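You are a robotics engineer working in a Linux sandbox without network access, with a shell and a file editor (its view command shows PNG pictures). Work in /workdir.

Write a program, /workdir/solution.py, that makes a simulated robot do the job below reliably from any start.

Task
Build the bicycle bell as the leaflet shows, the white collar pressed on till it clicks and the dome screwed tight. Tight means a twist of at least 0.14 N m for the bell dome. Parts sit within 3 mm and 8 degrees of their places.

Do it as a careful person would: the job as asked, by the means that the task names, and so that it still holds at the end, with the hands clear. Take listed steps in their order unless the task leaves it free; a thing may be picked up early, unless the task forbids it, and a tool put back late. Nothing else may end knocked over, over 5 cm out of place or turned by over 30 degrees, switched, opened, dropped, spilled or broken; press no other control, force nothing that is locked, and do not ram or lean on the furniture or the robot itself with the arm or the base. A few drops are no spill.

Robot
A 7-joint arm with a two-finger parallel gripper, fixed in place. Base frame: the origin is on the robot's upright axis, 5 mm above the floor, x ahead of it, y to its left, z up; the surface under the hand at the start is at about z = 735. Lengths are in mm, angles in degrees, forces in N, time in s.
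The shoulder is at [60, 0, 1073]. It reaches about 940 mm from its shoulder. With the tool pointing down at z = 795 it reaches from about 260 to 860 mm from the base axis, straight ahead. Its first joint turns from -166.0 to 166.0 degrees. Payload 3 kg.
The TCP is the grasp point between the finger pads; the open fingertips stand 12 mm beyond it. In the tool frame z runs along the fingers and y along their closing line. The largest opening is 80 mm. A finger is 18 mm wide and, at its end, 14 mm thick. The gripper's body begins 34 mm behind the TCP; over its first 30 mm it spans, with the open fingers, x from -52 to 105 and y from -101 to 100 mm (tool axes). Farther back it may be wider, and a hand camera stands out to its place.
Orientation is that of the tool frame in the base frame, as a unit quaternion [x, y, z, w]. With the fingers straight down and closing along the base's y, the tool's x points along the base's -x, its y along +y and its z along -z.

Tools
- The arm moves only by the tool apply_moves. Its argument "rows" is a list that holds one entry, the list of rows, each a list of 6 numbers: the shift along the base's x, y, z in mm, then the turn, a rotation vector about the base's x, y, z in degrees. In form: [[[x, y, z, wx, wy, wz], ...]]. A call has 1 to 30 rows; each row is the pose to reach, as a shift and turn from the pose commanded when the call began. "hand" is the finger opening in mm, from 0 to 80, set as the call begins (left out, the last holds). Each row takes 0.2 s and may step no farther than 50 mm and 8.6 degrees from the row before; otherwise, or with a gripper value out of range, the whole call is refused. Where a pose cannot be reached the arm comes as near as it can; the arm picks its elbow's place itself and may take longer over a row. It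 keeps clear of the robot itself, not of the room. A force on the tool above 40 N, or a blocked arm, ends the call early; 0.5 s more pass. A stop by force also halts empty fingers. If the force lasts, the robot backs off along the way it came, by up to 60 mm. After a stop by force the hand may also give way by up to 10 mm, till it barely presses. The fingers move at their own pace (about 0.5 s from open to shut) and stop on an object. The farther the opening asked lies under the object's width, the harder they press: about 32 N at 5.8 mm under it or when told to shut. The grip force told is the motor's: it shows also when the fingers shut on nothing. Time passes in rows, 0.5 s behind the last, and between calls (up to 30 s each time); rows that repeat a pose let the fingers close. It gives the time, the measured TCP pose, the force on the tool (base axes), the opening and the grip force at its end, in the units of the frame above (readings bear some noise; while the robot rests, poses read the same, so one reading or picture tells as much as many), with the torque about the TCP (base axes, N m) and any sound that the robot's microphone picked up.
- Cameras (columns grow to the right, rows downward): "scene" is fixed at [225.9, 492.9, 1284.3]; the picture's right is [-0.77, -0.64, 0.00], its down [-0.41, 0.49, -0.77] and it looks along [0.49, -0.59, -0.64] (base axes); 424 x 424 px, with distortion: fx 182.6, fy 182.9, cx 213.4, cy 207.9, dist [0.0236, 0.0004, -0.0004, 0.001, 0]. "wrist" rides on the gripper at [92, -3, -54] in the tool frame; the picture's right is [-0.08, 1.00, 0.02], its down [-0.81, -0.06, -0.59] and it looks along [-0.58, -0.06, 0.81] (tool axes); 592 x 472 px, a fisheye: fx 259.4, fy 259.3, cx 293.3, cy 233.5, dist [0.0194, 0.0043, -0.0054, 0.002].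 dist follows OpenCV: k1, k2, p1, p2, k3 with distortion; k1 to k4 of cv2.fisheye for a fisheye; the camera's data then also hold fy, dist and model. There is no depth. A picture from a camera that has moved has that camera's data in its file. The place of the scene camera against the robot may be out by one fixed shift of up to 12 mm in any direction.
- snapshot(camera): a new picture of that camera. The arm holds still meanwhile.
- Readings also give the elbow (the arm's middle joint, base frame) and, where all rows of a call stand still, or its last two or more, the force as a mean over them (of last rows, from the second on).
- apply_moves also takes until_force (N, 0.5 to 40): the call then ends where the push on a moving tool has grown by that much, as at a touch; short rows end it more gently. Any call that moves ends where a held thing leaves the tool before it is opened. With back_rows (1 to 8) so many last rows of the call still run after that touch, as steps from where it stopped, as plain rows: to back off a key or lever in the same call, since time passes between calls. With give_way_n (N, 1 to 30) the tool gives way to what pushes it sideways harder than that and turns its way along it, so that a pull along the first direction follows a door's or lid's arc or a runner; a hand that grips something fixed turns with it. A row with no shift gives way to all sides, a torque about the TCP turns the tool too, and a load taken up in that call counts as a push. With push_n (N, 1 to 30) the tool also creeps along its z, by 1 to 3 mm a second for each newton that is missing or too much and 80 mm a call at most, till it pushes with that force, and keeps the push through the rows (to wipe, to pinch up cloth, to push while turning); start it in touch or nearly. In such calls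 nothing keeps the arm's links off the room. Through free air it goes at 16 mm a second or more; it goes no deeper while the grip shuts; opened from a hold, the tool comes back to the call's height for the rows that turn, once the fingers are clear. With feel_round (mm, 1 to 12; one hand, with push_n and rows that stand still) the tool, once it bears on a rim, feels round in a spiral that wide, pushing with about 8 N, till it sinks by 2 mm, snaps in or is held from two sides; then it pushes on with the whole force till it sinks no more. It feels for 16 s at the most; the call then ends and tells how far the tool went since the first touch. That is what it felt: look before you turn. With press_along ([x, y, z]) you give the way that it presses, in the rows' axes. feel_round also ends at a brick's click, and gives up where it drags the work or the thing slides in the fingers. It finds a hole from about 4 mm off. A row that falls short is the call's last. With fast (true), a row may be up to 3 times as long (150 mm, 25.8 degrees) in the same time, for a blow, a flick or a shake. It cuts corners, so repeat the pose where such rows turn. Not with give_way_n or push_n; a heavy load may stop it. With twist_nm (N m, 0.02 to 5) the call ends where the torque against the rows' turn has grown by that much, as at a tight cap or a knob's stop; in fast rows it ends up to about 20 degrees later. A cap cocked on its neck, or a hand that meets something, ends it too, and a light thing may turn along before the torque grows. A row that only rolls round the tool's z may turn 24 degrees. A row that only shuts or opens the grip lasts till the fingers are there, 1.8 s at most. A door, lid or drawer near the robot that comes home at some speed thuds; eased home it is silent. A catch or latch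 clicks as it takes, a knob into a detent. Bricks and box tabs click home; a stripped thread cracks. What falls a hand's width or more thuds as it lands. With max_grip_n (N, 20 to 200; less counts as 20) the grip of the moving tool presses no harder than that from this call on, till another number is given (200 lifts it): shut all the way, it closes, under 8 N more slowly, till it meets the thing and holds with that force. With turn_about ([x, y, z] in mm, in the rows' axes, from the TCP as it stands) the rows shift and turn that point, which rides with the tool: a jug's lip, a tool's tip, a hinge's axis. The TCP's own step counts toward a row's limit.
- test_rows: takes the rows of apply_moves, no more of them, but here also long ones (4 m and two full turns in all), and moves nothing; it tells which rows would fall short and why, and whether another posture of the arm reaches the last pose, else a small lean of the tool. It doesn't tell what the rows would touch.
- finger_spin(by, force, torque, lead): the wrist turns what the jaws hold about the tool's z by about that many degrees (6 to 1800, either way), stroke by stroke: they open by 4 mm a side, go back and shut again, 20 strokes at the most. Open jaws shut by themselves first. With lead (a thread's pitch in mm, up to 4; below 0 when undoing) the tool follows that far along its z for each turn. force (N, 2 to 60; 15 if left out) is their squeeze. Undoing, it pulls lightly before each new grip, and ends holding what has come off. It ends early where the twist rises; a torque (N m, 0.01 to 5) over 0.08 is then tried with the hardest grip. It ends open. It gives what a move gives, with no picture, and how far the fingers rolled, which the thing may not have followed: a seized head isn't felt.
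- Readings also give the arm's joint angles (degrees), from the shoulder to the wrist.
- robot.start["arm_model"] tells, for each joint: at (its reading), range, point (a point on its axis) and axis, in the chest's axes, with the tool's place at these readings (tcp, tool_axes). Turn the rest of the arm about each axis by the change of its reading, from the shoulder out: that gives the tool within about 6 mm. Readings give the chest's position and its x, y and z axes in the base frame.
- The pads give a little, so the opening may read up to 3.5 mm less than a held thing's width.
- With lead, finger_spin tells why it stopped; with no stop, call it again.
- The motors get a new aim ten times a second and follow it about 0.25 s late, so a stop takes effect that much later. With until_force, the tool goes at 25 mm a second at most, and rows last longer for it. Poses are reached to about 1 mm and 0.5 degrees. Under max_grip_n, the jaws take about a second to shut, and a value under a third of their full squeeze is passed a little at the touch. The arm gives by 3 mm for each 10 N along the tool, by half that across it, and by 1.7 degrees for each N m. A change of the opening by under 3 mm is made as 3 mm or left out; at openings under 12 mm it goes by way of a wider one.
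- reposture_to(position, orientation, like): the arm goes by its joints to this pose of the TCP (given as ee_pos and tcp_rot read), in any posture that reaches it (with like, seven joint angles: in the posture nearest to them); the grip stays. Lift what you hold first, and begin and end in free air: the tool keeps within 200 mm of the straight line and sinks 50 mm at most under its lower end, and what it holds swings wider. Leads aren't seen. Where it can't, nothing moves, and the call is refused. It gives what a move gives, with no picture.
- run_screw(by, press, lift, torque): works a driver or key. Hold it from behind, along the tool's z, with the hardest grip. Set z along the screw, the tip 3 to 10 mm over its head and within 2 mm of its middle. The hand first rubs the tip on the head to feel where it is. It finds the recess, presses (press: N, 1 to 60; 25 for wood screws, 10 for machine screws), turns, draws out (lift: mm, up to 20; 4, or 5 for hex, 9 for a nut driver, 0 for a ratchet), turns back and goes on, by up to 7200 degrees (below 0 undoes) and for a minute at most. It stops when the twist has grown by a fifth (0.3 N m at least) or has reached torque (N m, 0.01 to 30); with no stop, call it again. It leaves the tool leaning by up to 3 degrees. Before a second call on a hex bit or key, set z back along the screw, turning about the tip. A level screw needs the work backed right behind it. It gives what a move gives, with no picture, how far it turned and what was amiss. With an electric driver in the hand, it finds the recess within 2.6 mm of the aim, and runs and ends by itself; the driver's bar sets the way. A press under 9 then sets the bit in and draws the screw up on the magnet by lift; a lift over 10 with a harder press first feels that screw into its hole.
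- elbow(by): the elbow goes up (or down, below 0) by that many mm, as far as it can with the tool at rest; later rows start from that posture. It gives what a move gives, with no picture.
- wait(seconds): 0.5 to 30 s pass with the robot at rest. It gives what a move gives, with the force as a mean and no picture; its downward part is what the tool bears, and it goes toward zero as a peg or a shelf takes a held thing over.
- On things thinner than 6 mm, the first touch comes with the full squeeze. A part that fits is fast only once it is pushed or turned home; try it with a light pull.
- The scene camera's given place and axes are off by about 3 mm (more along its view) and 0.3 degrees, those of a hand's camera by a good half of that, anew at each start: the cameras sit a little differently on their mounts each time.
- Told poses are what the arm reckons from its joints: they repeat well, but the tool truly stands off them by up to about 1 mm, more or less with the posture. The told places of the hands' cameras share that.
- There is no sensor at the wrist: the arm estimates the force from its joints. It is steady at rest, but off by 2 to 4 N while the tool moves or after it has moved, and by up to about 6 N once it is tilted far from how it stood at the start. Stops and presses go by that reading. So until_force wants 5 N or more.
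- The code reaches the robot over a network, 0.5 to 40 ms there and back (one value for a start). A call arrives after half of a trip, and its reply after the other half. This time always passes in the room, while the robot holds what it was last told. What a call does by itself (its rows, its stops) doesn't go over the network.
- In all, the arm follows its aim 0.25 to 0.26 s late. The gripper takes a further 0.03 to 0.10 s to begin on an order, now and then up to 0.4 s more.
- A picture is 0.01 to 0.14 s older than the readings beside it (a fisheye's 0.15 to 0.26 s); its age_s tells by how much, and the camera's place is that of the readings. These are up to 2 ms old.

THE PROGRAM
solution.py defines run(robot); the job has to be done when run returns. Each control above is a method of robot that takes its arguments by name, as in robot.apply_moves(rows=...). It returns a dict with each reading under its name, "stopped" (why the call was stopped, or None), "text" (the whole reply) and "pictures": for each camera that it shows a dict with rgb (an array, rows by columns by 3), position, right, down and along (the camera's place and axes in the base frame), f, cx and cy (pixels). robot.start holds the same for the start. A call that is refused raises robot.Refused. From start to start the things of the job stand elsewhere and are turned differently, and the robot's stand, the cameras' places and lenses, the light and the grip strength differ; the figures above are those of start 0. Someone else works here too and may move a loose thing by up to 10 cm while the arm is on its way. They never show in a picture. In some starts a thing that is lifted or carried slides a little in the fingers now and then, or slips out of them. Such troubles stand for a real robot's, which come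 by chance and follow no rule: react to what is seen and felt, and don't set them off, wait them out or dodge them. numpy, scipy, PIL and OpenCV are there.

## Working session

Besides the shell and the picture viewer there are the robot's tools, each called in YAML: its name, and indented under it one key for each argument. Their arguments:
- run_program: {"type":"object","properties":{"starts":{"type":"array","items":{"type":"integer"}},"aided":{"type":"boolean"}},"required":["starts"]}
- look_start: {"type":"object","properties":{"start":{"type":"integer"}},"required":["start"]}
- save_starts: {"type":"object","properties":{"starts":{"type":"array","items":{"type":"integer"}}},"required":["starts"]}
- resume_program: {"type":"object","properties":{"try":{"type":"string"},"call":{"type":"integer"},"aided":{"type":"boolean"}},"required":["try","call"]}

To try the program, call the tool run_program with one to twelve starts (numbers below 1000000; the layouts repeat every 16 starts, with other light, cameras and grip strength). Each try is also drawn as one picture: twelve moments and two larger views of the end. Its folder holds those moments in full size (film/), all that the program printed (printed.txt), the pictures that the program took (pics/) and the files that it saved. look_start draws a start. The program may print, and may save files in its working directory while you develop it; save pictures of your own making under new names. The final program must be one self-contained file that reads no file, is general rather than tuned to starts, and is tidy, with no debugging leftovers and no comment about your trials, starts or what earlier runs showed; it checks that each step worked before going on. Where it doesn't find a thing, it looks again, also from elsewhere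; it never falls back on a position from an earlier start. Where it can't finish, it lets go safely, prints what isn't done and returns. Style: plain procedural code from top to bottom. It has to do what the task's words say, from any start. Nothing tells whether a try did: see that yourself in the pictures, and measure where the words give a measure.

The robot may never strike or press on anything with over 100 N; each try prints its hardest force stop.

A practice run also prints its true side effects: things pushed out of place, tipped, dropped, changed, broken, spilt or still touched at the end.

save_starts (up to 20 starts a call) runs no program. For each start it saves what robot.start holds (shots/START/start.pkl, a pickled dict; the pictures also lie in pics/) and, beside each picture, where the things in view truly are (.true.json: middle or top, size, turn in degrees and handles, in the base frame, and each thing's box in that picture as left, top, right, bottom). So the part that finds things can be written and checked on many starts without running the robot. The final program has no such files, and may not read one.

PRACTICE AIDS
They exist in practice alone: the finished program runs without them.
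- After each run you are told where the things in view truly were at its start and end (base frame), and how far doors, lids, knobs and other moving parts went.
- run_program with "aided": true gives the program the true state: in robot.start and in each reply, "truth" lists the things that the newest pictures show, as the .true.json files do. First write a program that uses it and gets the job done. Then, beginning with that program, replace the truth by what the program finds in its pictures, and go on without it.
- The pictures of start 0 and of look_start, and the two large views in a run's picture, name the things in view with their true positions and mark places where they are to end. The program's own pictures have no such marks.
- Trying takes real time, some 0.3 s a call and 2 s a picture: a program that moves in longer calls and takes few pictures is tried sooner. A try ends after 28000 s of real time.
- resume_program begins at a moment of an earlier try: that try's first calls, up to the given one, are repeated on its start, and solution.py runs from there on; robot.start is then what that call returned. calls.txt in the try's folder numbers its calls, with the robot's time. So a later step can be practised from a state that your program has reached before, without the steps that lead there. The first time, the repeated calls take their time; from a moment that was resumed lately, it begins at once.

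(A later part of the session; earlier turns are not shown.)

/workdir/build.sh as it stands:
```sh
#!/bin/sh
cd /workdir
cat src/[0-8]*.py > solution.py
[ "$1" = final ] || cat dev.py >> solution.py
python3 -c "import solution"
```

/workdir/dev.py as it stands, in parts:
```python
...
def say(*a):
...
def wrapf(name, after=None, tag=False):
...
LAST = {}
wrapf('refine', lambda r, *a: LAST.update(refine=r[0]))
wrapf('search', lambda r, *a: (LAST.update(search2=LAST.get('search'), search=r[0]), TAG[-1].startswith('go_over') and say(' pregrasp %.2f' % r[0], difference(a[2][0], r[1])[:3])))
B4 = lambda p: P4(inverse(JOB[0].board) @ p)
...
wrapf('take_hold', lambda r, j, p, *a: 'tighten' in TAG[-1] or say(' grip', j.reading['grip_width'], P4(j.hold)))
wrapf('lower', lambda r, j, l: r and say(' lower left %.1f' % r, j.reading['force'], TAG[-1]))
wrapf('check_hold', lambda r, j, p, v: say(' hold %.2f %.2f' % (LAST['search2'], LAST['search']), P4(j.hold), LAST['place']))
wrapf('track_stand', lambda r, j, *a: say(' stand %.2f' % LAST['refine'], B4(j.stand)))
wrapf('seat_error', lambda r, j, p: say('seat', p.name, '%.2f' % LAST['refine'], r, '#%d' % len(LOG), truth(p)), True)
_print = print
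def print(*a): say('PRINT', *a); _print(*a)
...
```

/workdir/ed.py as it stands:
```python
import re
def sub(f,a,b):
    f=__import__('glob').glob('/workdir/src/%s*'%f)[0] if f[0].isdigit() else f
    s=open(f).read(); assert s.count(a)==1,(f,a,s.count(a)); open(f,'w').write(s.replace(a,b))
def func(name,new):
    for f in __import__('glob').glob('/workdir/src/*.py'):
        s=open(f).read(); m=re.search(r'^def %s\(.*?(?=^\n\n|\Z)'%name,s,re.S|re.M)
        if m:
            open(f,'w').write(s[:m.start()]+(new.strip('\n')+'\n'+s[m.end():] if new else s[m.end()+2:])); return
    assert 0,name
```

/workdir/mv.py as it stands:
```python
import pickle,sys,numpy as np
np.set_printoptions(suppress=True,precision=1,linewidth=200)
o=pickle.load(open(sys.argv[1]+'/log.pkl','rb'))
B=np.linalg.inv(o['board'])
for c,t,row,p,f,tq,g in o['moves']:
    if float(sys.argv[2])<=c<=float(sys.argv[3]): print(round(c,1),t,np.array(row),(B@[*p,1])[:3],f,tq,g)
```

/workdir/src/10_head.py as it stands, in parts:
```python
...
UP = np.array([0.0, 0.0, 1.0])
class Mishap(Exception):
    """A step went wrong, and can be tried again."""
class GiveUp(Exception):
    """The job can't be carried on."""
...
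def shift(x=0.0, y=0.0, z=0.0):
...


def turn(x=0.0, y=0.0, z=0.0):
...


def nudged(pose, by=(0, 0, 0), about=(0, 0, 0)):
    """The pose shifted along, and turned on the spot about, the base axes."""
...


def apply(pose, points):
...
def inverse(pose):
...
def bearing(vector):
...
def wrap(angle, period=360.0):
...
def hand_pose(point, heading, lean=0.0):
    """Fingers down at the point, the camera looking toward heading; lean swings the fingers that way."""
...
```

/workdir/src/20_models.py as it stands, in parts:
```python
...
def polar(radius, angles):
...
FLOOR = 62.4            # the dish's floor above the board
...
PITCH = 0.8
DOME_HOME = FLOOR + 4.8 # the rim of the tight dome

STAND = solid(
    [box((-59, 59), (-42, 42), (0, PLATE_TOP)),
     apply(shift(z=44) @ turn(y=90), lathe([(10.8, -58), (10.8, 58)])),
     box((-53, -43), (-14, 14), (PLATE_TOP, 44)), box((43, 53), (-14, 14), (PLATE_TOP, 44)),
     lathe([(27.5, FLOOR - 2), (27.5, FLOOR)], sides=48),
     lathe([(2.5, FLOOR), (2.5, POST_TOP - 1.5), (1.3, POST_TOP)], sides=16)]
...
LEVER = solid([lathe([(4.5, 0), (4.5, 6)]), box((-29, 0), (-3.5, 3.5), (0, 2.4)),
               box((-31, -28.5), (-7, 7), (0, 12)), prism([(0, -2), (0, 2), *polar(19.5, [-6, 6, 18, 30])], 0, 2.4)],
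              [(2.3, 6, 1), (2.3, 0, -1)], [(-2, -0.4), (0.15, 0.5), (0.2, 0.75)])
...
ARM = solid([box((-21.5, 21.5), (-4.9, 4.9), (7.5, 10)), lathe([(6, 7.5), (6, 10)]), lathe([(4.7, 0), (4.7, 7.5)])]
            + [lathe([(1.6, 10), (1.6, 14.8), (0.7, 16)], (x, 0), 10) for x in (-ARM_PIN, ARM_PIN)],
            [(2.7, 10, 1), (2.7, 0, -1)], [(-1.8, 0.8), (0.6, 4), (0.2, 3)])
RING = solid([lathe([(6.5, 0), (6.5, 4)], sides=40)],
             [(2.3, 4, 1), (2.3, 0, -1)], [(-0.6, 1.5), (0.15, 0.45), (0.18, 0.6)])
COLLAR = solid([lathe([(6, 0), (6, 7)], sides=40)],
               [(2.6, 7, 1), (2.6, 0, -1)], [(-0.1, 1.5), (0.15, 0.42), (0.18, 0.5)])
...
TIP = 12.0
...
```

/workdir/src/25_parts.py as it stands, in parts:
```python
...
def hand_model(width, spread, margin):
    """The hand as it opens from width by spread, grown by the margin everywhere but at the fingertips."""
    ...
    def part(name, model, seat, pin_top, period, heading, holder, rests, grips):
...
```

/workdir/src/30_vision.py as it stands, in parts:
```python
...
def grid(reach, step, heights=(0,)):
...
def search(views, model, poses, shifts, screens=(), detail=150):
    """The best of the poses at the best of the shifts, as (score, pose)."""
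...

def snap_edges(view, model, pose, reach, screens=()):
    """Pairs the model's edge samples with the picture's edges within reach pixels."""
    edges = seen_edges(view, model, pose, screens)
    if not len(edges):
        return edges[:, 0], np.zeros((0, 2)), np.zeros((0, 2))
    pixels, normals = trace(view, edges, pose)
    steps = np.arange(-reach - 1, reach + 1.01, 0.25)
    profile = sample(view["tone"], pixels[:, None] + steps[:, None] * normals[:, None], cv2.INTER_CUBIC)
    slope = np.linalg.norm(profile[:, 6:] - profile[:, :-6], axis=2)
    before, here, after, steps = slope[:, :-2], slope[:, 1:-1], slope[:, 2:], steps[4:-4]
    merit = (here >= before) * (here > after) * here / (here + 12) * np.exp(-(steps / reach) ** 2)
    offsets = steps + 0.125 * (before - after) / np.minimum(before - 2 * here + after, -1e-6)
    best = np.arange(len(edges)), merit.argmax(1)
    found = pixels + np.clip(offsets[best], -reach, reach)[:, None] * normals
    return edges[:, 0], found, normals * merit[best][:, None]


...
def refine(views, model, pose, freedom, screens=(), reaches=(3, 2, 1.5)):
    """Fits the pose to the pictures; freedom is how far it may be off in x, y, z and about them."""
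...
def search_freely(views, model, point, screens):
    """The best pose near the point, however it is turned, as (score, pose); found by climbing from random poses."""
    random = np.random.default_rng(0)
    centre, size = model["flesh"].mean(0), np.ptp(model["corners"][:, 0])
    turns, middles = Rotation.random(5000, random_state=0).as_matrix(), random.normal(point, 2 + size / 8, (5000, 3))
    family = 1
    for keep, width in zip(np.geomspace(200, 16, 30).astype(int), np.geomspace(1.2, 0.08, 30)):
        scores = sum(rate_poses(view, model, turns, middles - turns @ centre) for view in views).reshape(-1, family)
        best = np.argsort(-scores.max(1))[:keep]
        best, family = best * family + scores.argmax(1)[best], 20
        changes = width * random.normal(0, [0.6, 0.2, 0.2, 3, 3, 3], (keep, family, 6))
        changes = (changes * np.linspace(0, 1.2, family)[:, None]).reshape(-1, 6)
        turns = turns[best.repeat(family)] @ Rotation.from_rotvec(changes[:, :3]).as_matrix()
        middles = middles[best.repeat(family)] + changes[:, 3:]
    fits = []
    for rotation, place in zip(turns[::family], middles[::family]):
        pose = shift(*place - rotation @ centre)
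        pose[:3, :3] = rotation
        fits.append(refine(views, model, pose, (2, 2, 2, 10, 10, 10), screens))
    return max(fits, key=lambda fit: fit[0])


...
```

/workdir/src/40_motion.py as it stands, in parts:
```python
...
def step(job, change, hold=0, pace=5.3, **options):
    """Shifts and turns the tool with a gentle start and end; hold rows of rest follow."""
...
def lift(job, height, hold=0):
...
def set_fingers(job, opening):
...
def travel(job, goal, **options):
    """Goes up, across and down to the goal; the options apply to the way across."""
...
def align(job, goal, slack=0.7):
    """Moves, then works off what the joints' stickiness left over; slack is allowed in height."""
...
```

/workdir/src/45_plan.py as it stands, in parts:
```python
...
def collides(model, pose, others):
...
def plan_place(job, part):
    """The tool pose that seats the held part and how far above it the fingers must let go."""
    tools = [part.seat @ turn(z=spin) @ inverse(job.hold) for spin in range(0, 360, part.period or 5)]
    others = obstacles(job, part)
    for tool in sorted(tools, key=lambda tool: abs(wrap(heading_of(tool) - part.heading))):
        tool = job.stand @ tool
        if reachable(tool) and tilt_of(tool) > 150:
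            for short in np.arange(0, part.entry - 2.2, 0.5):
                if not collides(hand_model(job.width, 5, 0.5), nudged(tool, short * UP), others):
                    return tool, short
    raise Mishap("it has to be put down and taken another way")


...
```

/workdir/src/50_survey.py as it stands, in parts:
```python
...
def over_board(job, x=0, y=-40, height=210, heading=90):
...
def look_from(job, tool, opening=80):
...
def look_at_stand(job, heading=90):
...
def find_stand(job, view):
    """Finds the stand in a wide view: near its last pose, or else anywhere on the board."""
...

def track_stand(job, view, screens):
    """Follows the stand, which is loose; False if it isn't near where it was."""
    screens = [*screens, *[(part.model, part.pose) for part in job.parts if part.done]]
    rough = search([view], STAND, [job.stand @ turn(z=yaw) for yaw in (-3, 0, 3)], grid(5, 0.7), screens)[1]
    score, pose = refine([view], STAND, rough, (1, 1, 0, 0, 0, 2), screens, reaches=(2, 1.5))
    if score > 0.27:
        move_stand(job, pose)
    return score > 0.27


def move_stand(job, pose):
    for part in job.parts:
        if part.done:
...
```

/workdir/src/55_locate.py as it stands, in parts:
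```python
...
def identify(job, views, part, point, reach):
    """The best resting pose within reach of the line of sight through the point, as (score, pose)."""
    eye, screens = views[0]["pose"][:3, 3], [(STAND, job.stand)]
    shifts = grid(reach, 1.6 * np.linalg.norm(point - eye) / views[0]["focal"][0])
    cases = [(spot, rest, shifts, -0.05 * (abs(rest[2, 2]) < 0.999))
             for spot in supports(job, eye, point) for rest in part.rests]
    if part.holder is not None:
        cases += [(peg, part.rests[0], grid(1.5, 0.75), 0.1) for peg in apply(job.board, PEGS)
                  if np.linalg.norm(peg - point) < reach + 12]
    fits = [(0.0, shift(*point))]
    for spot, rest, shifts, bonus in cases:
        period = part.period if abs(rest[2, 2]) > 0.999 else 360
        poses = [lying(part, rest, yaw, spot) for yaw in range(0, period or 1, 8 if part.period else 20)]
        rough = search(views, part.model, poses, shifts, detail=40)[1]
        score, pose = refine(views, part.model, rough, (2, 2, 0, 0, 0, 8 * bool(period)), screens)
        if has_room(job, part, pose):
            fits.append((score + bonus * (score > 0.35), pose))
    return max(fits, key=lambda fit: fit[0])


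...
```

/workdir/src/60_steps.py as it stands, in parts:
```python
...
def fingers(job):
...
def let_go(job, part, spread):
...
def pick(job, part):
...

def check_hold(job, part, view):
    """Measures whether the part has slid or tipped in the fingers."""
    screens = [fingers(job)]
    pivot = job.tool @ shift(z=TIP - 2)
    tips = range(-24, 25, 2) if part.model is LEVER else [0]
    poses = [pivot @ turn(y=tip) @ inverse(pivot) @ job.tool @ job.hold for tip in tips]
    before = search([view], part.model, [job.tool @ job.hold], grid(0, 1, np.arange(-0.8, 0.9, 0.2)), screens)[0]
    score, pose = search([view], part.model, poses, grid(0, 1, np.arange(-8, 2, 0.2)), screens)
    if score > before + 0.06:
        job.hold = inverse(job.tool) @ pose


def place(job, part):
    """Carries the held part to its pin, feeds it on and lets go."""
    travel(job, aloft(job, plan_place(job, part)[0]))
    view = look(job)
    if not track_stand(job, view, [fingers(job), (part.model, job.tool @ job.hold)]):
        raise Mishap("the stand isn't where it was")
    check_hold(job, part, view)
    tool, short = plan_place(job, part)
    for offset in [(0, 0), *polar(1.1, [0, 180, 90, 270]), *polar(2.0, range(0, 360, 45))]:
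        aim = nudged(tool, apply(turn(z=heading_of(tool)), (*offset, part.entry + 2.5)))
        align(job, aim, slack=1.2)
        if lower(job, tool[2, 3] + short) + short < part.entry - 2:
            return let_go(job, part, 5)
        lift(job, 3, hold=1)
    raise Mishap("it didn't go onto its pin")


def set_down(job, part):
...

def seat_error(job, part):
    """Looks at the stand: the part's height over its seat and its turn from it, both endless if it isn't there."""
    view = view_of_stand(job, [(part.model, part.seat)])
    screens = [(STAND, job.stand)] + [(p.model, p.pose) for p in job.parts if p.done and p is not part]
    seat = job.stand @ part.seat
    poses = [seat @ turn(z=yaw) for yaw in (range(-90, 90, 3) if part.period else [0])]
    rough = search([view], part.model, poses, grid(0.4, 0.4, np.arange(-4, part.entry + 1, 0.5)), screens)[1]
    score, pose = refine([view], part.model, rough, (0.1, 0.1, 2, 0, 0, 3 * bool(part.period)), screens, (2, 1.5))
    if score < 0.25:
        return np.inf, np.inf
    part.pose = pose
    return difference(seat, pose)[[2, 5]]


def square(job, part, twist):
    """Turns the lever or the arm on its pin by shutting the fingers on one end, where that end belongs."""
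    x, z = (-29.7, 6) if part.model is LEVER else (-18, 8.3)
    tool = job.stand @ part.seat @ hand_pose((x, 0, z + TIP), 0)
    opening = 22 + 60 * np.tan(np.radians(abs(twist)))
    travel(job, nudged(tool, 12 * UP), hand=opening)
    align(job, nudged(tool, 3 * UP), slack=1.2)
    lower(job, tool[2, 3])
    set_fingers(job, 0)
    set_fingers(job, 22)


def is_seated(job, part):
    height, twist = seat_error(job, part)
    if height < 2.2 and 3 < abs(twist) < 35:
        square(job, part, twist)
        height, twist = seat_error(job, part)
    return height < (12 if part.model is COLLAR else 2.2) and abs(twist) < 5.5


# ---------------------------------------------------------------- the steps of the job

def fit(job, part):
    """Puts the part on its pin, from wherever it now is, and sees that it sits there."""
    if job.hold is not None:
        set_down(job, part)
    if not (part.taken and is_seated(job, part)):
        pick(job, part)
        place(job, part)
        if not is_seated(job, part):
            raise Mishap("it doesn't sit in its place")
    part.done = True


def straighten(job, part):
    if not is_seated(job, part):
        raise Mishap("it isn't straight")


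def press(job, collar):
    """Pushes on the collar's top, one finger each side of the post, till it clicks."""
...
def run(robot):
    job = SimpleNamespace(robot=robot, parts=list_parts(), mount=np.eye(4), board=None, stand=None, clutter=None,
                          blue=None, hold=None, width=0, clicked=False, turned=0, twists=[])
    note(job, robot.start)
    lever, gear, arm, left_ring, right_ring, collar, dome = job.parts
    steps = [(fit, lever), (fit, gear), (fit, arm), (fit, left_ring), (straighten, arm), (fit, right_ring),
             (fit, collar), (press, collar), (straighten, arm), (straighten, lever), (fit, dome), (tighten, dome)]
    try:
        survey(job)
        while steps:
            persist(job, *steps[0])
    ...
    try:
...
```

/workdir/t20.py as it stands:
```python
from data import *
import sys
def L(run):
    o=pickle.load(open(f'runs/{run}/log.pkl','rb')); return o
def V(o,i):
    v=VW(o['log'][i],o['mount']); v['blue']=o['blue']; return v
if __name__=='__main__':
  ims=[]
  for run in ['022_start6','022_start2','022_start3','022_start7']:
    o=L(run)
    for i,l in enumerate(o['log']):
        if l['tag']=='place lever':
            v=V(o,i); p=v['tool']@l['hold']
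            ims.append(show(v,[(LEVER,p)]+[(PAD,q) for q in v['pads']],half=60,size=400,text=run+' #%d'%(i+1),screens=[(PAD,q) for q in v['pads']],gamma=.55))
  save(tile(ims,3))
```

View /workdir/my/a.png

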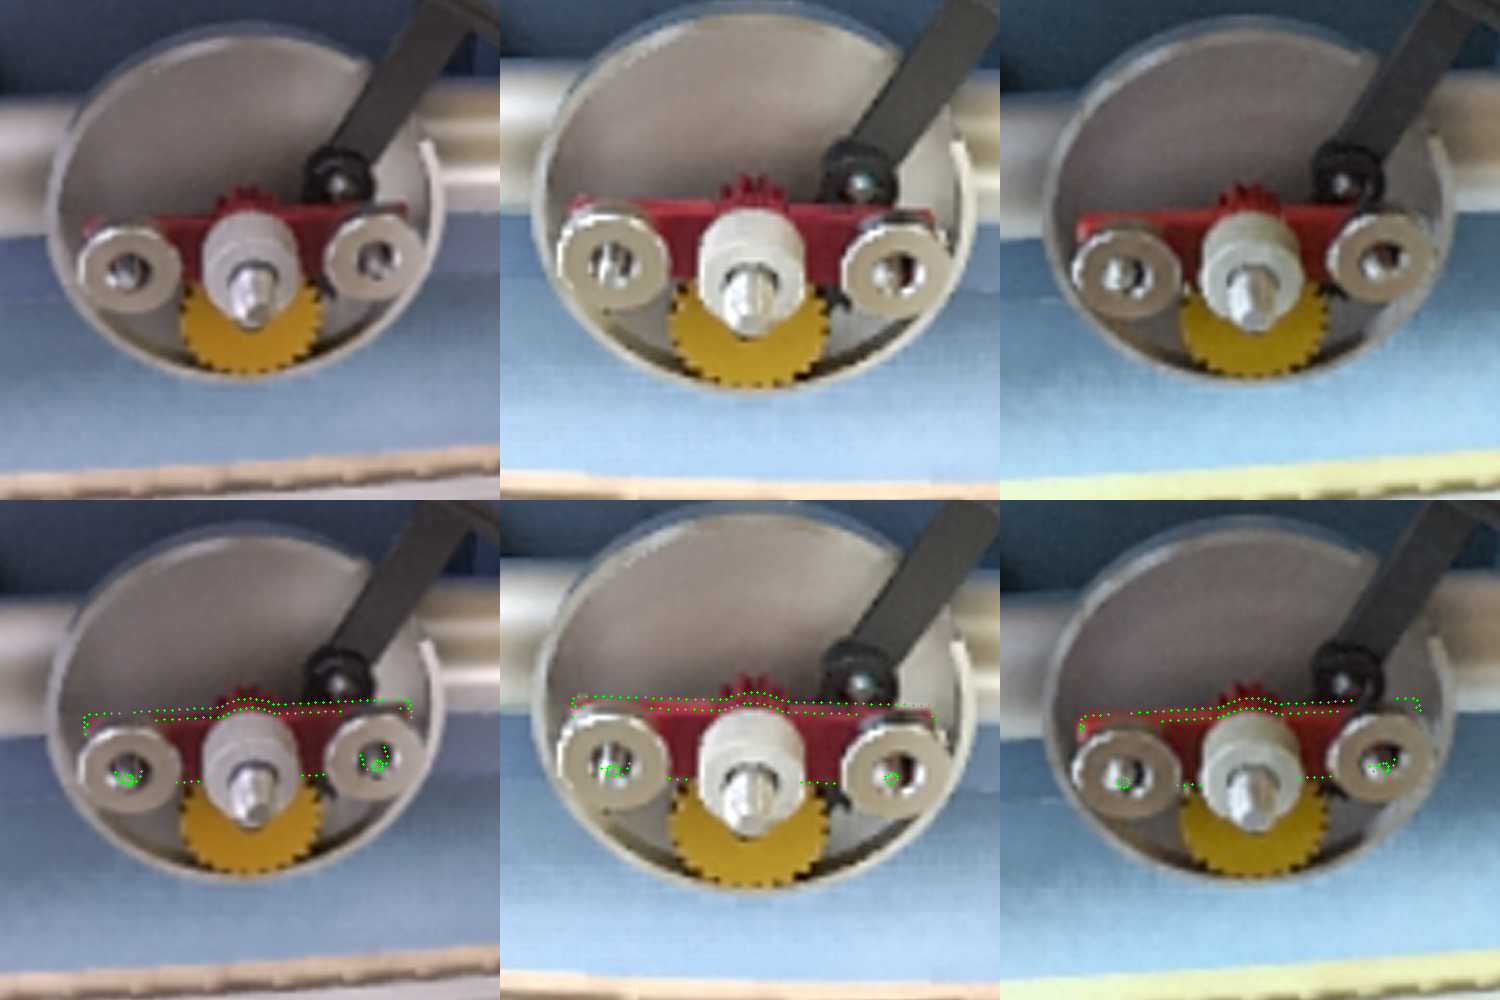

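```bash
cd /workdir && cat > e1.py <<'E'
from ed import *
sub('20','''DOME_HOME = FLOOR + 4.8 # the rim of the tight dome
''','''THREAD = 1440           # about how far the dome turns before it is home
''')
sub('60','''# ---------------------------------------------------------------- the steps of the job
''','''# ---------------------------------------------------------------- the steps of the job

STROKE = 100            # the turn that the fingers can make without meeting the lever's thumb pad
TIGHT = 0.2             # N m, with a margin over what is asked for

''')
func('track_stand','''
def track_stand(job, view, screens):
    """Follows the stand, which is loose; False if it isn't near where it was."""
    screens = [*screens, *[(part.model, part.pose) for part in job.parts if part.done]]
    starts = [search([view], STAND, [job.stand @ turn(z=yaw)], grid(5, 0.4), screens, detail=1000)[1]
              for yaw in (-3, -1.5, 0, 1.5, 3)]
    score, pose = best_of(refine([view], STAND, start, (1, 1, 0, 0, 0, 2), screens, reaches=(2, 1.5))
                          for start in [job.stand, *starts])
    if score > 0.3:
        move_stand(job, pose)
    return score > 0.3
''')
sub('30','''def snap_edges(''','''def best_of(fits):
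    return max(fits, key=lambda fit: fit[0])


def snap_edges(''')
sub('30','''        fits.append(refine(views, model, pose, (2, 2, 2, 10, 10, 10), screens))
    return max(fits, key=lambda fit: fit[0])''','''        fits.append(refine(views, model, pose, (2, 2, 2, 10, 10, 10), screens))
    return best_of(fits)''')
sub('55','return max(fits, key=lambda fit: fit[0])','return best_of(fits)')
func('view_of_stand','''
def view_of_stand(job, heading=90, screens=()):
    """A close view of the stand, which is looked for anew if it has been moved."""
    for aside in (0, 20, -20):
        view = look_at_stand(job, heading + aside)
        if track_stand(job, view, [(model, job.stand @ seat) for model, seat in screens]):
            return view
        pose = find_stand(job, look_from(job, over_board(job)))
        move_stand(job, nudged(pose, (job.stand[2, 3] - pose[2, 3]) * UP))
    raise GiveUp("the stand can't be made out")
''')
func('lower','''
def lower(job, level, sways=()):
    """Sinks to the level in small steps; returns the height left if something holds the tool up.

    sways are sideways shifts that are tried under that light pressure before giving up.
    """
    aim, free, sways = job.tool[:3, 3].copy(), job.reading["force"][2], list(sways)
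    while (left := job.tool[2, 3] - level) > 0.5:
        lag = job.tool[:3, 3] - aim
        if lag[2] < 1.8 or lag[2] < 3.2 and job.reading["force"][2] - free < 5:
            change = -min(1.1, left) * UP
        elif sways:
            change = [*(lag[:2] + sways.pop(0)), 0]
        else:
            lift(job, lag[2] - 0.5, hold=1)
            return left
        step(job, [*change, 0, 0, 0], hold=1)
        aim += change
    return 0.0
''')
sub('45','''                if not collides(hand_model(job.width, 5, 0.5), nudged(tool, short * UP), others):''',
'''                if not collides(hand_model(job.width, 5, 0.5), nudged(tool, (short - 0.9) * UP), others):''')
sub('45','np.arange(0, part.entry - 2.2, 0.5)','np.arange(0, part.entry - 2.1, 0.2)')
func('check_hold','''
def check_hold(job, part, view):
    """Measures whether the part has slid, tipped or turned in the fingers."""
    screens, held = [fingers(job)], job.tool @ job.hold
    pivot = job.tool @ shift(z=TIP - 2)
    turns = itertools.product(range(-24, 25, 2), range(-6, 7, 2)) if part.model is LEVER else [(0, 0)]
    poses = [pivot @ turn(y=tip) @ inverse(pivot) @ held @ turn(z=yaw) for tip, yaw in turns]
    before = search([view], part.model, [held], grid(0, 1, np.arange(-0.8, 0.9, 0.2)), screens)[0]
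    score, pose = search([view], part.model, poses, grid(0, 1, np.arange(-8, 2, 0.2)), screens)
    if score > before + 0.06:
        job.hold = inverse(job.tool) @ pose
''')
sub('60','''        if lower(job, tool[2, 3] + short) + short < part.entry - 2:
            return let_go(job, part, 5)
''','''        lower(job, tool[2, 3] + max(short, part.entry - 3.5), [(0, 0), *polar(0.8, [0, 180, 90, 270])])
        if job.tool[2, 3] - tool[2, 3] < max(short + 0.6, part.entry - 2.5):
            lower(job, tool[2, 3] + short)
            return let_go(job, part, 5)
''')
func('seat_error','''
def seat_error(job, part):
    """Looks at the stand: the part's height over its seat and its turn from it, both endless if it isn't there.

    A ring's turn is that about the post, where the striker arm has carried it.
    """
    views = [view_of_stand(job, heading, [(part.model, part.seat)]) for heading in (145, 35)]
    screens = [(STAND, job.stand)] + [(p.model, p.pose) for p in job.parts if p.done and p is not part]
    seat = job.stand @ part.seat
    pivot = job.stand if part.model is RING else seat
    yaws = range(-36, 37, 3) if part.period or part.model is RING else [0]
    poses = [pivot @ turn(z=yaw) @ inverse(pivot) @ seat for yaw in yaws]
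    rough = search(views, part.model, poses, grid(1.2, 0.4, np.arange(-2, part.entry + 1, 0.5)), screens)[1]
    score, pose = refine(views, part.model, rough, (1, 1, 2, 0, 0, 3 * bool(part.period)), screens, (2, 1.5))
    if score < 0.25:
        return np.inf, np.inf
    part.pose = pose
    pointer = inverse(seat)[:3, :3] @ (apply(pose, (0, 0, 0) if part.model is RING else (1, 0, 0)) - pivot[:3, 3])
    return pose[2, 3] - seat[2, 3], wrap(bearing(pointer), 180)
''')
func('square','''
def square(job, part, twist):
    """Turns the lever or the striker arm on its pin by shutting the fingers on one end, where that end belongs."""
    x, z = (-29.7, 6) if part.model is LEVER else (18, 8.3) if part.model is ARM else (part.seat[0, 3] / 8, -1.7)
    tool = job.stand @ part.seat @ hand_pose((x, 0, z + TIP), 0)
    opening = 22 + 60 * np.tan(np.radians(abs(twist)))
    travel(job, nudged(tool, 12 * UP), hand=opening)
    align(job, nudged(tool, 7 * UP), slack=1.2)
    lower(job, tool[2, 3])
    set_fingers(job, 0)
    set_fingers(job, 22)
''')
func('is_seated','''
def is_seated(job, part):
    """Whether the part sits in its place; one that is merely turned on its pin is set straight."""
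    height, twist = seat_error(job, part)
    if height < 2.2 and abs(twist) > 3.5:
        square(job, part, twist)
        height, twist = seat_error(job, part)
    return height < (12 if part.model is COLLAR else 2.2) and abs(twist) < 5.5
''')
func('fit','''
def fit(job, part):
    """Puts the part on its pin, from wherever it now is, and sees that it sits there."""
    if job.hold is not None:
        set_down(job, part)
    if not (part.taken and is_seated(job, part)):
        if part.model is RING and any(other.taken for other in job.parts if other.model is RING):
            straighten(job, job.parts[2])
        pick(job, part)
        place(job, part)
        straighten(job, part)
    part.done = True
''')
func('straighten','')
sub('60','''def fit(job''','''def straighten(job, part):
    if not is_seated(job, part):
        raise Mishap(f"the {part.name} doesn't sit in its place")


def fit(job''')
sub('60','''    steps = [(fit, lever), (fit, gear), (fit, arm), (fit, left_ring), (straighten, arm), (fit, right_ring),
             (fit, collar), (press, collar), (straighten, arm), (straighten, lever), (fit, dome), (tighten, dome)]''',
'''    steps = [(fit, lever), (fit, gear), (fit, arm), (fit, left_ring), (fit, right_ring), (fit, collar),
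             (press, collar), (straighten, right_ring), (straighten, lever), (fit, dome), (tighten, dome)]''')
sub('dev.py',"lambda r, j, l: r and say(' lower left","lambda r, j, l, *a: r and say(' lower left")
sub('dev.py',"say(' stand %.2f' % LAST['refine'], B4(j.stand))","say(' stand %.2f' % LAST['best'], B4(j.stand))")
sub('dev.py',"wrapf('search',","wrapf('best_of', lambda r, *a: LAST.update(best=r[0]))\nwrapf('search',")
sub('dev.py',"'%.2f' % LAST['refine'], r,","'%.2f' % LAST['refine'], np.array(r),")
E
python3 e1.py && ./build.sh && cat > lint.py <<'E'
import ast,builtins,glob,re
src=''.join(open(f).read() for f in sorted(glob.glob('src/[0-8]*.py'))); t=ast.parse(src)
import symtable
st=symtable.symtable(src,'s','exec'); top={s.get_name() for s in st.get_symbols() if s.is_assigned() or s.is_imported() or s.is_namespace()}
def walk(tb):
    for s in tb.get_symbols():
        n=s.get_name()
        if s.is_global() and s.is_referenced() and n not in top and not hasattr(builtins,n): print('undefined',n,tb.get_name())
        if tb.get_type()=='function' and s.is_local() and n in top: print('shadows',n,tb.get_name())
    for c in tb.get_children(): walk(c)
walk(st)
for n in top:
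    if len(re.findall(r'\b%s\b'%n,src))<2: print('unused',n)
for i,l in enumerate(src.split('\n')):
    if len(l)>120: print('long',i+1,len(l))
E
python3 lint.py; cat tq.py; python3 --version
```

```text
shadows x shift
shadows y shift
shadows z shift
shadows x turn
shadows y turn
shadows z turn
shadows x prism
shadows y prism
shadows z prism
shadows z lathe
shadows x lathe
shadows y lathe
shadows a solid
shadows b solid
shadows side solid
shadows fingers hand_model
shadows x hand_model
shadows z hand_model
shadows y hand_model
shadows side hand_model
shadows side list_parts
shadows x list_parts
shadows step grid
shadows fit lambda
shadows fit rate_poses
shadows place search_freely
shadows x find_board
shadows y find_board
shadows middle find_board
shadows place collides
shadows side viewpoints
shadows x grip_choices
shadows z grip_choices
shadows side grip_choices
shadows x plan_set_down
shadows fingers plan_set_down
shadows x over_board
shadows y over_board
shadows side calibrate
shadows place genexpr
shadows x sightings
shadows y sightings
shadows fit lambda
shadows place guesses
shadows place inspect
shadows x take_hold
shadows z take_hold
shadows x square
shadows z square
unused run
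import pickle,sys,numpy as np,cv2
ims=[]
for f in sys.argv[1:]:
    o=pickle.load(open(f+'/log.pkl','rb')); M=[m for m in o['moves'] if m[1].startswith('screw') and m[2][5]<0 and m[6]<60 and not any(m[2][:5])]
    if not M: continue
    a=np.cumsum([-m[2][5] for m in M]); t=np.array([m[5][2] for m in M]); fz=np.array([m[4][2] for m in M]); fl=np.array([np.hypot(*m[4][:2]) for m in M])
    print(f,'turned',a[-1],'free %.2f sd %.3f'%(np.median(t[:-8]),t[:-8].std()),'last',[(int(x-a[-1]),float(y)) for x,y in zip(a[-7:],t[-7:])],'fz',fz.min(),fz.max(),'lat %.1f'%fl.max())
    im=np.full((160,600,3),255,np.uint8)
    for v in (0,.2,.4): cv2.line(im,(0,int(120-v*200)),(600,int(120-v*200)),(200,200,200))
    for x,y in zip(a,t): cv2.circle(im,(int(x/3.2),int(120-y*200)),2,(255,0,0),-1)
    cv2.putText(im,f[5:],(3,14),0,.45,(0,0,0),1); ims.append(im)
from cam import tile,save
save(tile(ims,2))
Python 3.13.15
```

```bash
cd /workdir && sed -i "s/startswith('screw')/startswith('tighten')/" tq.py && sed -i "s/and n in top: print('shadows'/and n in top and len(n)>1 and n!='side': print('shadows'/" lint.py && cat > brief.sh <<'E'
#!/bin/sh
for d in runs/$1_start*; do echo "== $d $(tail -1 $d/calls.txt)"; grep -E "${2:-PRINT|STOPPED|FORCE|TESTDROP|squared|lower left}" $d/log.txt | cut -c1-${3:-170}; done
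E
chmod +x brief.sh
```

```text
(no output)
```

run_program:
  starts: [3,6,1,4]
  aided: true

```text
start 3: the program ran to its end; ended at 945 s after 566 calls; force stops 0; side effects: none; picture: runs/023_start3/film.png
truly, at the start (base frame, mm): thumb lever middle [564.0, 549.0, 764.0], turned -128.0 degrees; gear wheel middle [673.0, 505.0, 762.0], turned -85.0 degrees; striker arm middle [665.0, 567.0, 767.0], turned 156.0 degrees; bell dome middle [654.0, 207.0, 761.0], turned 152.0 degrees
truly, at the end (base frame, mm): thumb lever middle [641.0, 413.0, 818.0], turned -84.0 degrees; gear wheel middle [669.0, 399.0, 815.0], turned -107.0 degrees; striker arm middle [655.0, 397.0, 820.0], turned 97.0 degrees; striker ring middle [572.0, 273.0, 752.0], turned 105.0 degrees; striker ring middle [653.0, 414.0, 823.0], turned 118.0 degrees; retaining collar middle [698.0, 301.0, 763.0], turned 7.0 degrees; bell dome middle [655.0, 207.0, 761.0], turned 152.0 degrees; bell stand middle [655.0, 397.0, 793.0], turned -82.0 degrees; bell kit board middle [636.0, 395.0, 761.0], turned -83.0 degrees; bell leaflet middle [873.0, 423.0, 870.0], turned -82.0 degrees
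lever: it left the fingers
lever: it has to be put down and taken another way
striker arm: the striker arm doesn't sit in its place
right ring: the striker arm doesn't sit in its place
right ring: the striker arm doesn't sit in its place
right ring: it left the fingers
Stopped: 86.93631759368728 is not a number from 0 to 80. Not done: fit right ring, fit collar, press collar, straighten right ring, straighten lever, fit dome, tighten dome

start 6: the program ran to its end; ended at 117 s after 68 calls; force stops 0; side effects: none; picture: runs/023_start6/film.png
truly, at the start (base frame, mm): thumb lever middle [574.0, 458.0, 762.0], turned 116.0 degrees; gear wheel middle [704.0, 436.0, 760.0], turned 103.0 degrees; striker arm middle [692.0, 497.0, 765.0], turned -178.0 degrees; striker ring middle [644.0, 207.0, 760.0], turned 90.0 degrees; striker ring middle [655.0, 152.0, 760.0], turned 83.0 degrees; retaining collar middle [745.0, 235.0, 762.0], turned 12.0 degrees; bell dome middle [805.0, 139.0, 759.0], turned -148.0 degrees; folded blue t-shirt middle [701.0, -149.0, 788.0], turned -78.0 degrees; folded blue t-shirt middle [702.0, -148.0, 767.0], turned -77.0 degrees; folded blue t-shirt middle [707.0, -155.0, 746.0], turned -80.0 degrees
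truly, at the end (base frame, mm): thumb lever middle [671.0, 340.0, 816.0], turned -78.0 degrees; gear wheel middle [704.0, 436.0, 760.0], turned 103.0 degrees; striker arm middle [692.0, 497.0, 765.0], turned -178.0 degrees; striker ring middle [644.0, 207.0, 760.0], turned 90.0 degrees; striker ring middle [655.0, 152.0, 760.0], turned 83.0 degrees; retaining collar middle [745.0, 235.0, 762.0], turned 12.0 degrees; bell dome middle [805.0, 139.0, 759.0], turned -148.0 degrees; bell stand middle [686.0, 325.0, 792.0], turned -78.0 degrees; bell kit board middle [676.0, 323.0, 760.0], turned -78.0 degrees; bell leaflet middle [901.0, 413.0, 869.0], turned -79.0 degrees
Stopped: 84.10759387456775 is not a number from 0 to 80. Not done: fit lever, fit gear, fit striker arm, fit left ring, fit right ring, fit collar, press collar, straighten right ring, straighten lever, fit dome, tighten dome

start 1: the program ran to its end; ended at 439 s after 264 calls; force stops 2, the hardest at 171 N; side effects: none; picture: runs/023_start1/film.png
truly, at the start (base frame, mm): thumb lever middle [575.0, 387.0, 761.0], turned 171.0 degrees; gear wheel middle [692.0, 403.0, 759.0], turned -40.0 degrees; striker arm middle [650.0, 450.0, 764.0], turned 146.0 degrees; bell dome middle [840.0, 155.0, 758.0], turned 160.0 degrees
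truly, at the end (base frame, mm): thumb lever middle [749.0, 344.0, 815.0], turned -29.0 degrees; gear wheel middle [778.0, 356.0, 812.0], turned -38.0 degrees; striker arm middle [651.0, 450.0, 764.0], turned 146.0 degrees; striker ring middle [753.0, 174.0, 759.0], turned -31.0 degrees; striker ring middle [790.0, 132.0, 759.0], turned -57.0 degrees; retaining collar middle [827.0, 249.0, 760.0], turned 41.0 degrees; bell dome middle [840.0, 155.0, 758.0], turned 160.0 degrees; bell kit board middle [724.0, 291.0, 758.0], turned -49.0 degrees; bell stand middle [770.0, 344.0, 790.0], turned -36.0 degrees; bell leaflet middle [896.0, 456.0, 867.0], turned -48.0 degrees
lever: the lever doesn't sit in its place
gear: stopped in row 1: the force on the tool passed its limit at 171 N (the readings are from after the stop); the commanded pose is now the measured one
gear: stopped in row 4: the held thing left the tool; the commanded pose is now the measured one
gear: stopped in row 4: the held thing left the tool; the commanded pose is now the measured one
gear: stopped in row 3: the force on the tool passed its limit at 48 N (the readings are from after the stop); the commanded pose is now the measured one
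gear: stopped in row 4: the held thing left the tool; the commanded pose is now the measured one
Stopped: the gear lies where the hand can't get at it. Not done: fit gear, fit striker arm, fit left ring, fit right ring, fit collar, press collar, straighten right ring, straighten lever, fit dome, tighten dome

start 4: the program ran to its end; ended at 1355 s after 934 calls; force stops 1, the hardest at 44 N; side effects: none; picture: runs/023_start4/film.png
truly, at the start (base frame, mm): thumb lever middle [640.0, 322.0, 772.0], turned 19.0 degrees; gear wheel middle [746.0, 255.0, 770.0], turned -102.0 degrees; striker arm middle [749.0, 318.0, 775.0], turned 129.0 degrees; striker ring middle [632.0, 48.0, 770.0], turned 115.0 degrees; striker ring middle [630.0, -8.0, 770.0], turned -91.0 degrees; retaining collar middle [737.0, 51.0, 771.0], turned -3.0 degrees; bell dome middle [739.0, -23.0, 769.0], turned 51.0 degrees; folded blue t-shirt middle [600.0, -311.0, 798.0], turned -92.0 degrees; folded blue t-shirt middle [601.0, -310.0, 776.0], turned -91.0 degrees; folded blue t-shirt middle [605.0, -318.0, 756.0], turned -94.0 degrees; bell stand middle [702.0, 152.0, 801.0], turned -93.0 degrees; bell kit board middle [692.0, 153.0, 769.0], turned -93.0 degrees
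truly, at the end (base frame, mm): thumb lever middle [696.0, 172.0, 826.0], turned -94.0 degrees; bell dome middle [707.0, 154.0, 836.0], turned 53.0 degrees; bell stand middle [707.0, 154.0, 801.0], turned -92.0 degrees; bell kit board middle [693.0, 153.0, 769.0], turned -93.0 degrees; bell leaflet middle [933.0, 190.0, 878.0], turned -93.0 degrees
gear: stopped in row 1: the force on the tool passed its limit at 44 N (the readings are from after the stop); the commanded pose is now the measured one
striker arm: the striker arm doesn't sit in its place
striker arm: the striker arm doesn't sit in its place
right ring: the striker arm doesn't sit in its place
collar: the collar doesn't sit in its place
lever: the lever doesn't sit in its place
lever: the lever doesn't sit in its place
dome: tight at 0.52 N m
The bell is built.
```

```bash
cd /workdir && cut -c1-200 runs/023_start1/log.txt | head -60; ./brief.sh 023 "seat" 200 | grep -v "^== runs/023_start1" | sed -n 8,100p
```

```text
  38.6  sightings lever [[-170, -54, 8], [-171, -54, 8], [-388, -22, -5]]
  38.6  sightings dome [[179, -2, 0], [-193, 85, 0]]
  56.5 inspect lever 0.67 [-172.0, -54.6, 8.3, -79.2, 0.0] #9 [([-171.9, -47.1, 14.0], -141, 0)]
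  56.5  plan_pick [-172.7, -50.6, 22.3] head 101 lean 0 ((-4, 4.2, 1, 9, 2.2), 18) 
  68.0  pregrasp 0.69 [0. 0. 0.]
  76.7  grip 8.1 [3.8, 0.0, 14.3, 0.0, 179.9]
  87.6  stand 0.38 [-1.3, 9.5, 0.0, -1.7, 0.0]
  87.6  hold 0.54 0.63 [4.0, 0.0, 14.8, 2.0, 178.0] ('[-15.8, 0.8, 76.7] head -120 lean -0', 2.6)
 107.8  stand 0.62 [-0.8, 10.0, 0.0, -0.3, 0.0]
 114.4  stand 0.57 [-0.8, 9.9, 0.0, -0.6, 0.0]
 114.4 seat lever 0.49 [-0.81  7.08] #13 [([-19.5, -2.0, 68.0], -1, 0)]
 128.9 squared lever
 135.5  stand 0.59 [-0.8, 9.9, 0.0, 0.1, 0.0]
 142.0  stand 0.54 [-0.8, 10.1, 0.0, -0.4, 0.0]
 142.0 seat lever 0.49 [-0.95 -8.14] #15 [([-19.5, -2.0, 68.0], -1, 0)]
 142.0 PRINT lever: the lever doesn't sit in its place
 149.4  stand 0.57 [-0.8, 10.1, 0.0, -0.5, 0.0]
 156.0  stand 0.56 [-0.8, 10.0, 0.0, -0.6, 0.0]
 156.0 seat lever 0.50 [-0.54  1.79] #17 [([-19.5, -2.0, 68.0], -1, 0)]
 171.0 inspect gear 1.00 [-105.6, 50.6, 9.1, 48.4, 0.0] #19 [([-106.2, 50.9, 12.0], 8, 0)]
 171.0  plan_pick [-105.6, 50.6, 22.9] head 108 lean 0 ((0, 4.6, 1, 19.5, 2.8), 28.5) 
 179.2  pregrasp 0.84 [0.5 0.5 0. ]
 186.1  grip 17.4 [-0.0, 0.0, 13.9, -120.3, 179.9]
 192.5  stand 0.54 [-0.8, 10.1, 0.0, -0.6, 0.0]
 192.5  hold 0.75 0.75 [-0.0, 0.0, 13.9, -120.3, 179.9] ('[-0.7, 24.0, 76.3] head 89 lean -0', 3.2)
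 214.2  stand 0.59 [-1.0, 10.1, 0.0, -0.7, 0.0]
 220.7  stand 0.58 [-0.9, 10.0, 0.0, -0.7, 0.0]
 220.7 seat gear 0.80 [ 0.39 18.6 ] #23 [([-1.2, 24.5, 65.0], -10, 0)]
 235.2  lower left 6.9 [0.9, -0.5, 1.5] square gear
 235.2 STOPPED stopped in row 1: the force on the tool passed its limit at 171 N (the square gear at [-0.6, 24.5, 80.9]
 236.1 PRINT gear: stopped in row 1: the force on the tool passed its limit at 171 N (the readings are from after the stop); the commanded pose is now the measured one
 236.1 STOPPED stopped in row 4: the held thing left the tool; the commanded pose is  seat_error gear at [0.2, 23.0, 117.4]
 237.3 PRINT gear: stopped in row 4: the held thing left the tool; the commanded pose is now the measured one
 245.6  stand 0.23 [-0.9, 10.0, 0.0, -0.7, 0.0]
 255.4  stand 0.50 [-0.0, 22.7, 0.0, 7.4, 0.0]
 262.6  stand 0.54 [0.5, 22.6, 0.0, 8.7, 0.0]
 262.6 seat gear 0.81 [ 0.04 15.74] #27 [([-2.6, 36.5, 65.0], -1, 0)]
 276.4  lower left 1.3 [0.9, 1.1, 3.0] square gear
 280.1 squared gear
 280.1 STOPPED stopped in row 4: the held thing left the tool; the commanded pose is  seat_error gear at [-1.9, 37.0, 114.2]
 281.3 PRINT gear: stopped in row 4: the held thing left the tool; the commanded pose is now the measured one
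 290.2  stand 0.14 [0.5, 22.6, 0.0, 8.7, 0.0]
 300.5  stand 0.52 [-4.8, 42.6, 0.0, 11.8, 0.0]
 307.7  stand 0.54 [-4.0, 42.9, 0.0, 11.4, 0.0]
 307.7 seat gear 0.79 [0.4  8.48] #31 [([-7.3, 56.8, 65.0], 0, 0)]
 310.0 FORCE [-4.9, -0.6, 20.7] square gear [-6.1, 57.4, 98.3]
 311.4 STOPPED stopped in row 3: the force on the tool passed its limit at 48 N (the  square gear at [-5.7, 59.3, 98.3]
 312.5 PRINT gear: stopped in row 3: the force on the tool passed its limit at 48 N (the readings are from after the stop); the commanded pose is now the measured one
 321.8  stand 0.59 [-4.4, 42.6, 0.0, 11.3, 0.0]
 328.4  stand 0.54 [-4.1, 42.5, 0.0, 10.7, 0.0]
 328.4 seat gear 0.79 [ 0.39 21.25] #33 [([-7.3, 56.8, 65.0], 0, 0)]
 343.8  lower left 1.2 [-0.2, -0.6, -0.1] square gear
 347.4 squared gear
 347.4 STOPPED stopped in row 4: the held thing left the tool; the commanded pose is  seat_error gear at [-6.6, 56.7, 114.0]
 348.7 PRINT gear: stopped in row 4: the held thing left the tool; the commanded pose is now the measured one
 357.7  stand 0.11 [-4.1, 42.5, 0.0, 10.7, 0.0]
 368.1  stand 0.46 [-10.7, 68.0, 0.0, 9.5, 0.0]
 375.3  stand 0.50 [-9.8, 67.9, 0.0, 12.2, 0.0]
 375.3 seat gear 0.77 [-0.23 24.39] #37 [([-14.5, 81.8, 65.0], 10, 0)]
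 389.2  lower left 5.3 [1.4, -0.3, 2.2] square gear
 307.7 seat gear 0.79 [0.4  8.48] #31 [([-7.3, 56.8, 65.0], 0, 0)]
 328.4 seat gear 0.79 [ 0.39 21.25] #33 [([-7.3, 56.8, 65.0], 0, 0)]
 347.4 STOPPED stopped in row 4: the held thing left the tool; the commanded pose is  seat_error gear at [-6.6, 56.7, 114.0]
 375.3 seat gear 0.77 [-0.23 24.39] #37 [([-14.5, 81.8, 65.0], 10, 0)]
 413.7 seat gear 0.78 [-0.25 21.2 ] #39 [([-13.9, 84.0, 65.0], 10, 0)]
== runs/023_start3 565 945.1 s apply_moves
  94.4 seat lever 0.01 [inf inf] #12 [([-132.2, -57.9, 7.0], 13, 0)]
 184.9 seat lever 0.01 [inf inf] #19 [([88.9, -95.0, 7.0], -61, 0)]
 275.5 seat lever 0.48 [-0.77 -0.09] #26 [([-19.5, -1.1, 69.0], -2, 0)]
 353.9 seat gear 0.79 [ 0.11 15.86] #32 [([-0.2, 24.7, 66.0], -25, 0)]
 396.6 seat gear 0.81 [0.55 1.42] #36 [([-1.1, 33.9, 66.0], -24, 0)]
 481.8 seat striker arm 0.61 [ 0.36 -3.67] #42 [([-0.8, 19.7, 71.0], 178, 0)]
 517.3 seat striker arm 0.61 [-0.23 -8.98] #44 [([-0.8, 19.7, 71.0], -179, 0)]
 532.3 seat striker arm 0.58 [  0.36 -38.86] #46 [([-0.8, 19.7, 71.0], -179, 0)]
 570.0 seat striker arm 0.60 [-0.15 -5.74] #48 [([-0.8, 19.7, 71.0], -179, 0)]
 656.3 seat striker arm 0.59 [-0.04 -2.24] #55 [([-0.8, 19.7, 71.0], -179, 0)]
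 729.9 seat left ring 0.46 [-0.29 -0.67] #61 [([106.1, -53.8, 13.0], 174, 0), ([-17.9, 19.8, 74.0], -159, 2)]
 743.7 seat striker arm 0.57 [-0.75 36.53] #63 [([-0.8, 19.7, 71.0], -179, 2)]
 779.9 seat striker arm 0.56 [-0.68 57.78] #65 [([-0.8, 19.7, 71.0], -180, 2)]
 794.8 seat striker arm 0.55 [-1.1  33.88] #67 [([-0.8, 19.7, 71.0], -180, 2)]
 830.8 seat striker arm 0.50 [  0.31 -11.4 ] #69 [([-0.8, 19.7, 71.0], -179, 2)]
 845.6 seat striker arm 0.56 [  0.51 -26.85] #71 [([-0.8, 19.7, 71.0], -179, 2)]
 879.8 seat striker arm 0.55 [-0.39  4.33] #73 [([-0.8, 19.7, 71.0], -180, 3)]
 926.3 seat right ring 0.11 [inf inf] #78 [([112.2, -77.7, 3.0], -172, 180), ([-17.9, 19.8, 74.0], -159, 3)]
 940.3 seat striker arm 0.54 [  1.06 -47.26] #80 [([-0.8, 19.7, 71.0], -180, 3)]
== runs/023_start4 934 1354.9 s apply_moves
 109.5 seat lever 0.43 [-0.24 11.69] #13 [([-18.1, -2.0, 68.2], -2, 0)]
 143.7 seat lever 0.51 [0.03 5.1 ] #15 [([-18.1, -2.0, 68.2], 1, 0)]
 206.9 seat gear 0.80 [0.08 9.24] #21 [([-0.3, 23.9, 65.2], -21, 0)]
 241.7 seat gear 0.80 [-0.19  1.15] #23 [([-0.6, 28.9, 65.2], -22, 0)]
 321.8 seat striker arm 0.59 [ -0.11 -17.35] #29 [([-0.8, 13.9, 70.2], -179, 0)]
 359.8 seat striker arm 0.58 [ -0.23 -10.8 ] #31 [([-0.9, 14.8, 70.2], 180, 0)]
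 374.7 seat striker arm 0.62 [-0.51  9.56] #33 [([-0.9, 14.8, 70.2], 180, 0)]
 407.9 seat striker arm 0.59 [ -0.45 -12.6 ] #35 [([-0.9, 14.8, 70.2], 180, 0)]
 488.1 seat striker arm 0.59 [ 0.17 -9.53] #42 [([-0.9, 14.8, 70.2], -179, 0)]
 529.2 seat striker arm 0.59 [-0.51 11.24] #44 [([-0.9, 14.8, 70.2], -179, 0)]
 543.9 seat striker arm 0.60 [ 0.06 -1.08] #46 [([-0.9, 14.8, 70.2], -179, 0)]
 611.0 seat left ring 0.63 [-0.76 -1.02] #52 [([107.5, -54.0, 12.2], -152, 0), ([-16.9, 15.1, 73.2], 20, 2)]
 624.7 seat striker arm 0.55 [-0.57 16.21] #54 [([-0.9, 14.8, 70.2], -179, 2)]
 660.7 seat striker arm 0.54 [ -0.29 -64.89] #56 [([-0.9, 14.8, 70.2], -179, 3)]
 675.3 seat striker arm 0.51 [ 0.   -3.37] #58 [([-0.9, 14.8, 70.2], -179, 3)]
 740.4 seat right ring 0.65 [-0.2   0.48] #64 [([15.1, 14.6, 74.2], -145, 0), ([-16.9, 15.1, 74.2], 20, 0)]
 813.7 seat collar 0.73 [  1.53 -23.24] #70 [([-0.9, 14.8, 77.2], 98, 0)]
 846.6 seat collar 0.77 [ 1.   12.48] #72 [([-0.9, 14.8, 77.2], 96, 0)]
 859.7 seat collar 0.72 [1.5  3.32] #74 [([-0.9, 14.8, 77.2], 96, 0)]
 902.7 seat right ring 0.65 [-0.48  1.16] #77 [([15.1, 14.6, 74.2], -144, 0), ([-16.9, 15.1, 74.2], 20, 0)]
 916.4 seat lever 0.40 [-0.31 16.9 ] #79 [([-18.3, 3.0, 68.2], 3, 0)]
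 949.1 seat lever 0.40 [-0.29 14.11] #81 [([-18.3, 3.0, 68.2], 0, 0)]
 962.9 seat lever 0.40 [-0.74  6.19] #83 [([-18.3, 3.0, 68.2], 0, 0)]
 996.6 seat lever 0.36 [-0.73 13.71] #85 [([-18.3, 3.0, 68.2], -1, 0)]
1010.5 seat lever 0.42 [0.22 1.43] #87 [([-18.3, 3.0, 68.2], -1, 0)]
1085.0 seat dome 0.78 [-0.26  0.28] #94 [([-0.8, 13.9, 81.2], 145, 0)]
== runs/023_start6 67 116.7 s apply_moves
 113.0 seat lever 0.54 [ 0.1  45.99] #13 [([-18.1, -1.6, 68.0], 1, 0)]
```

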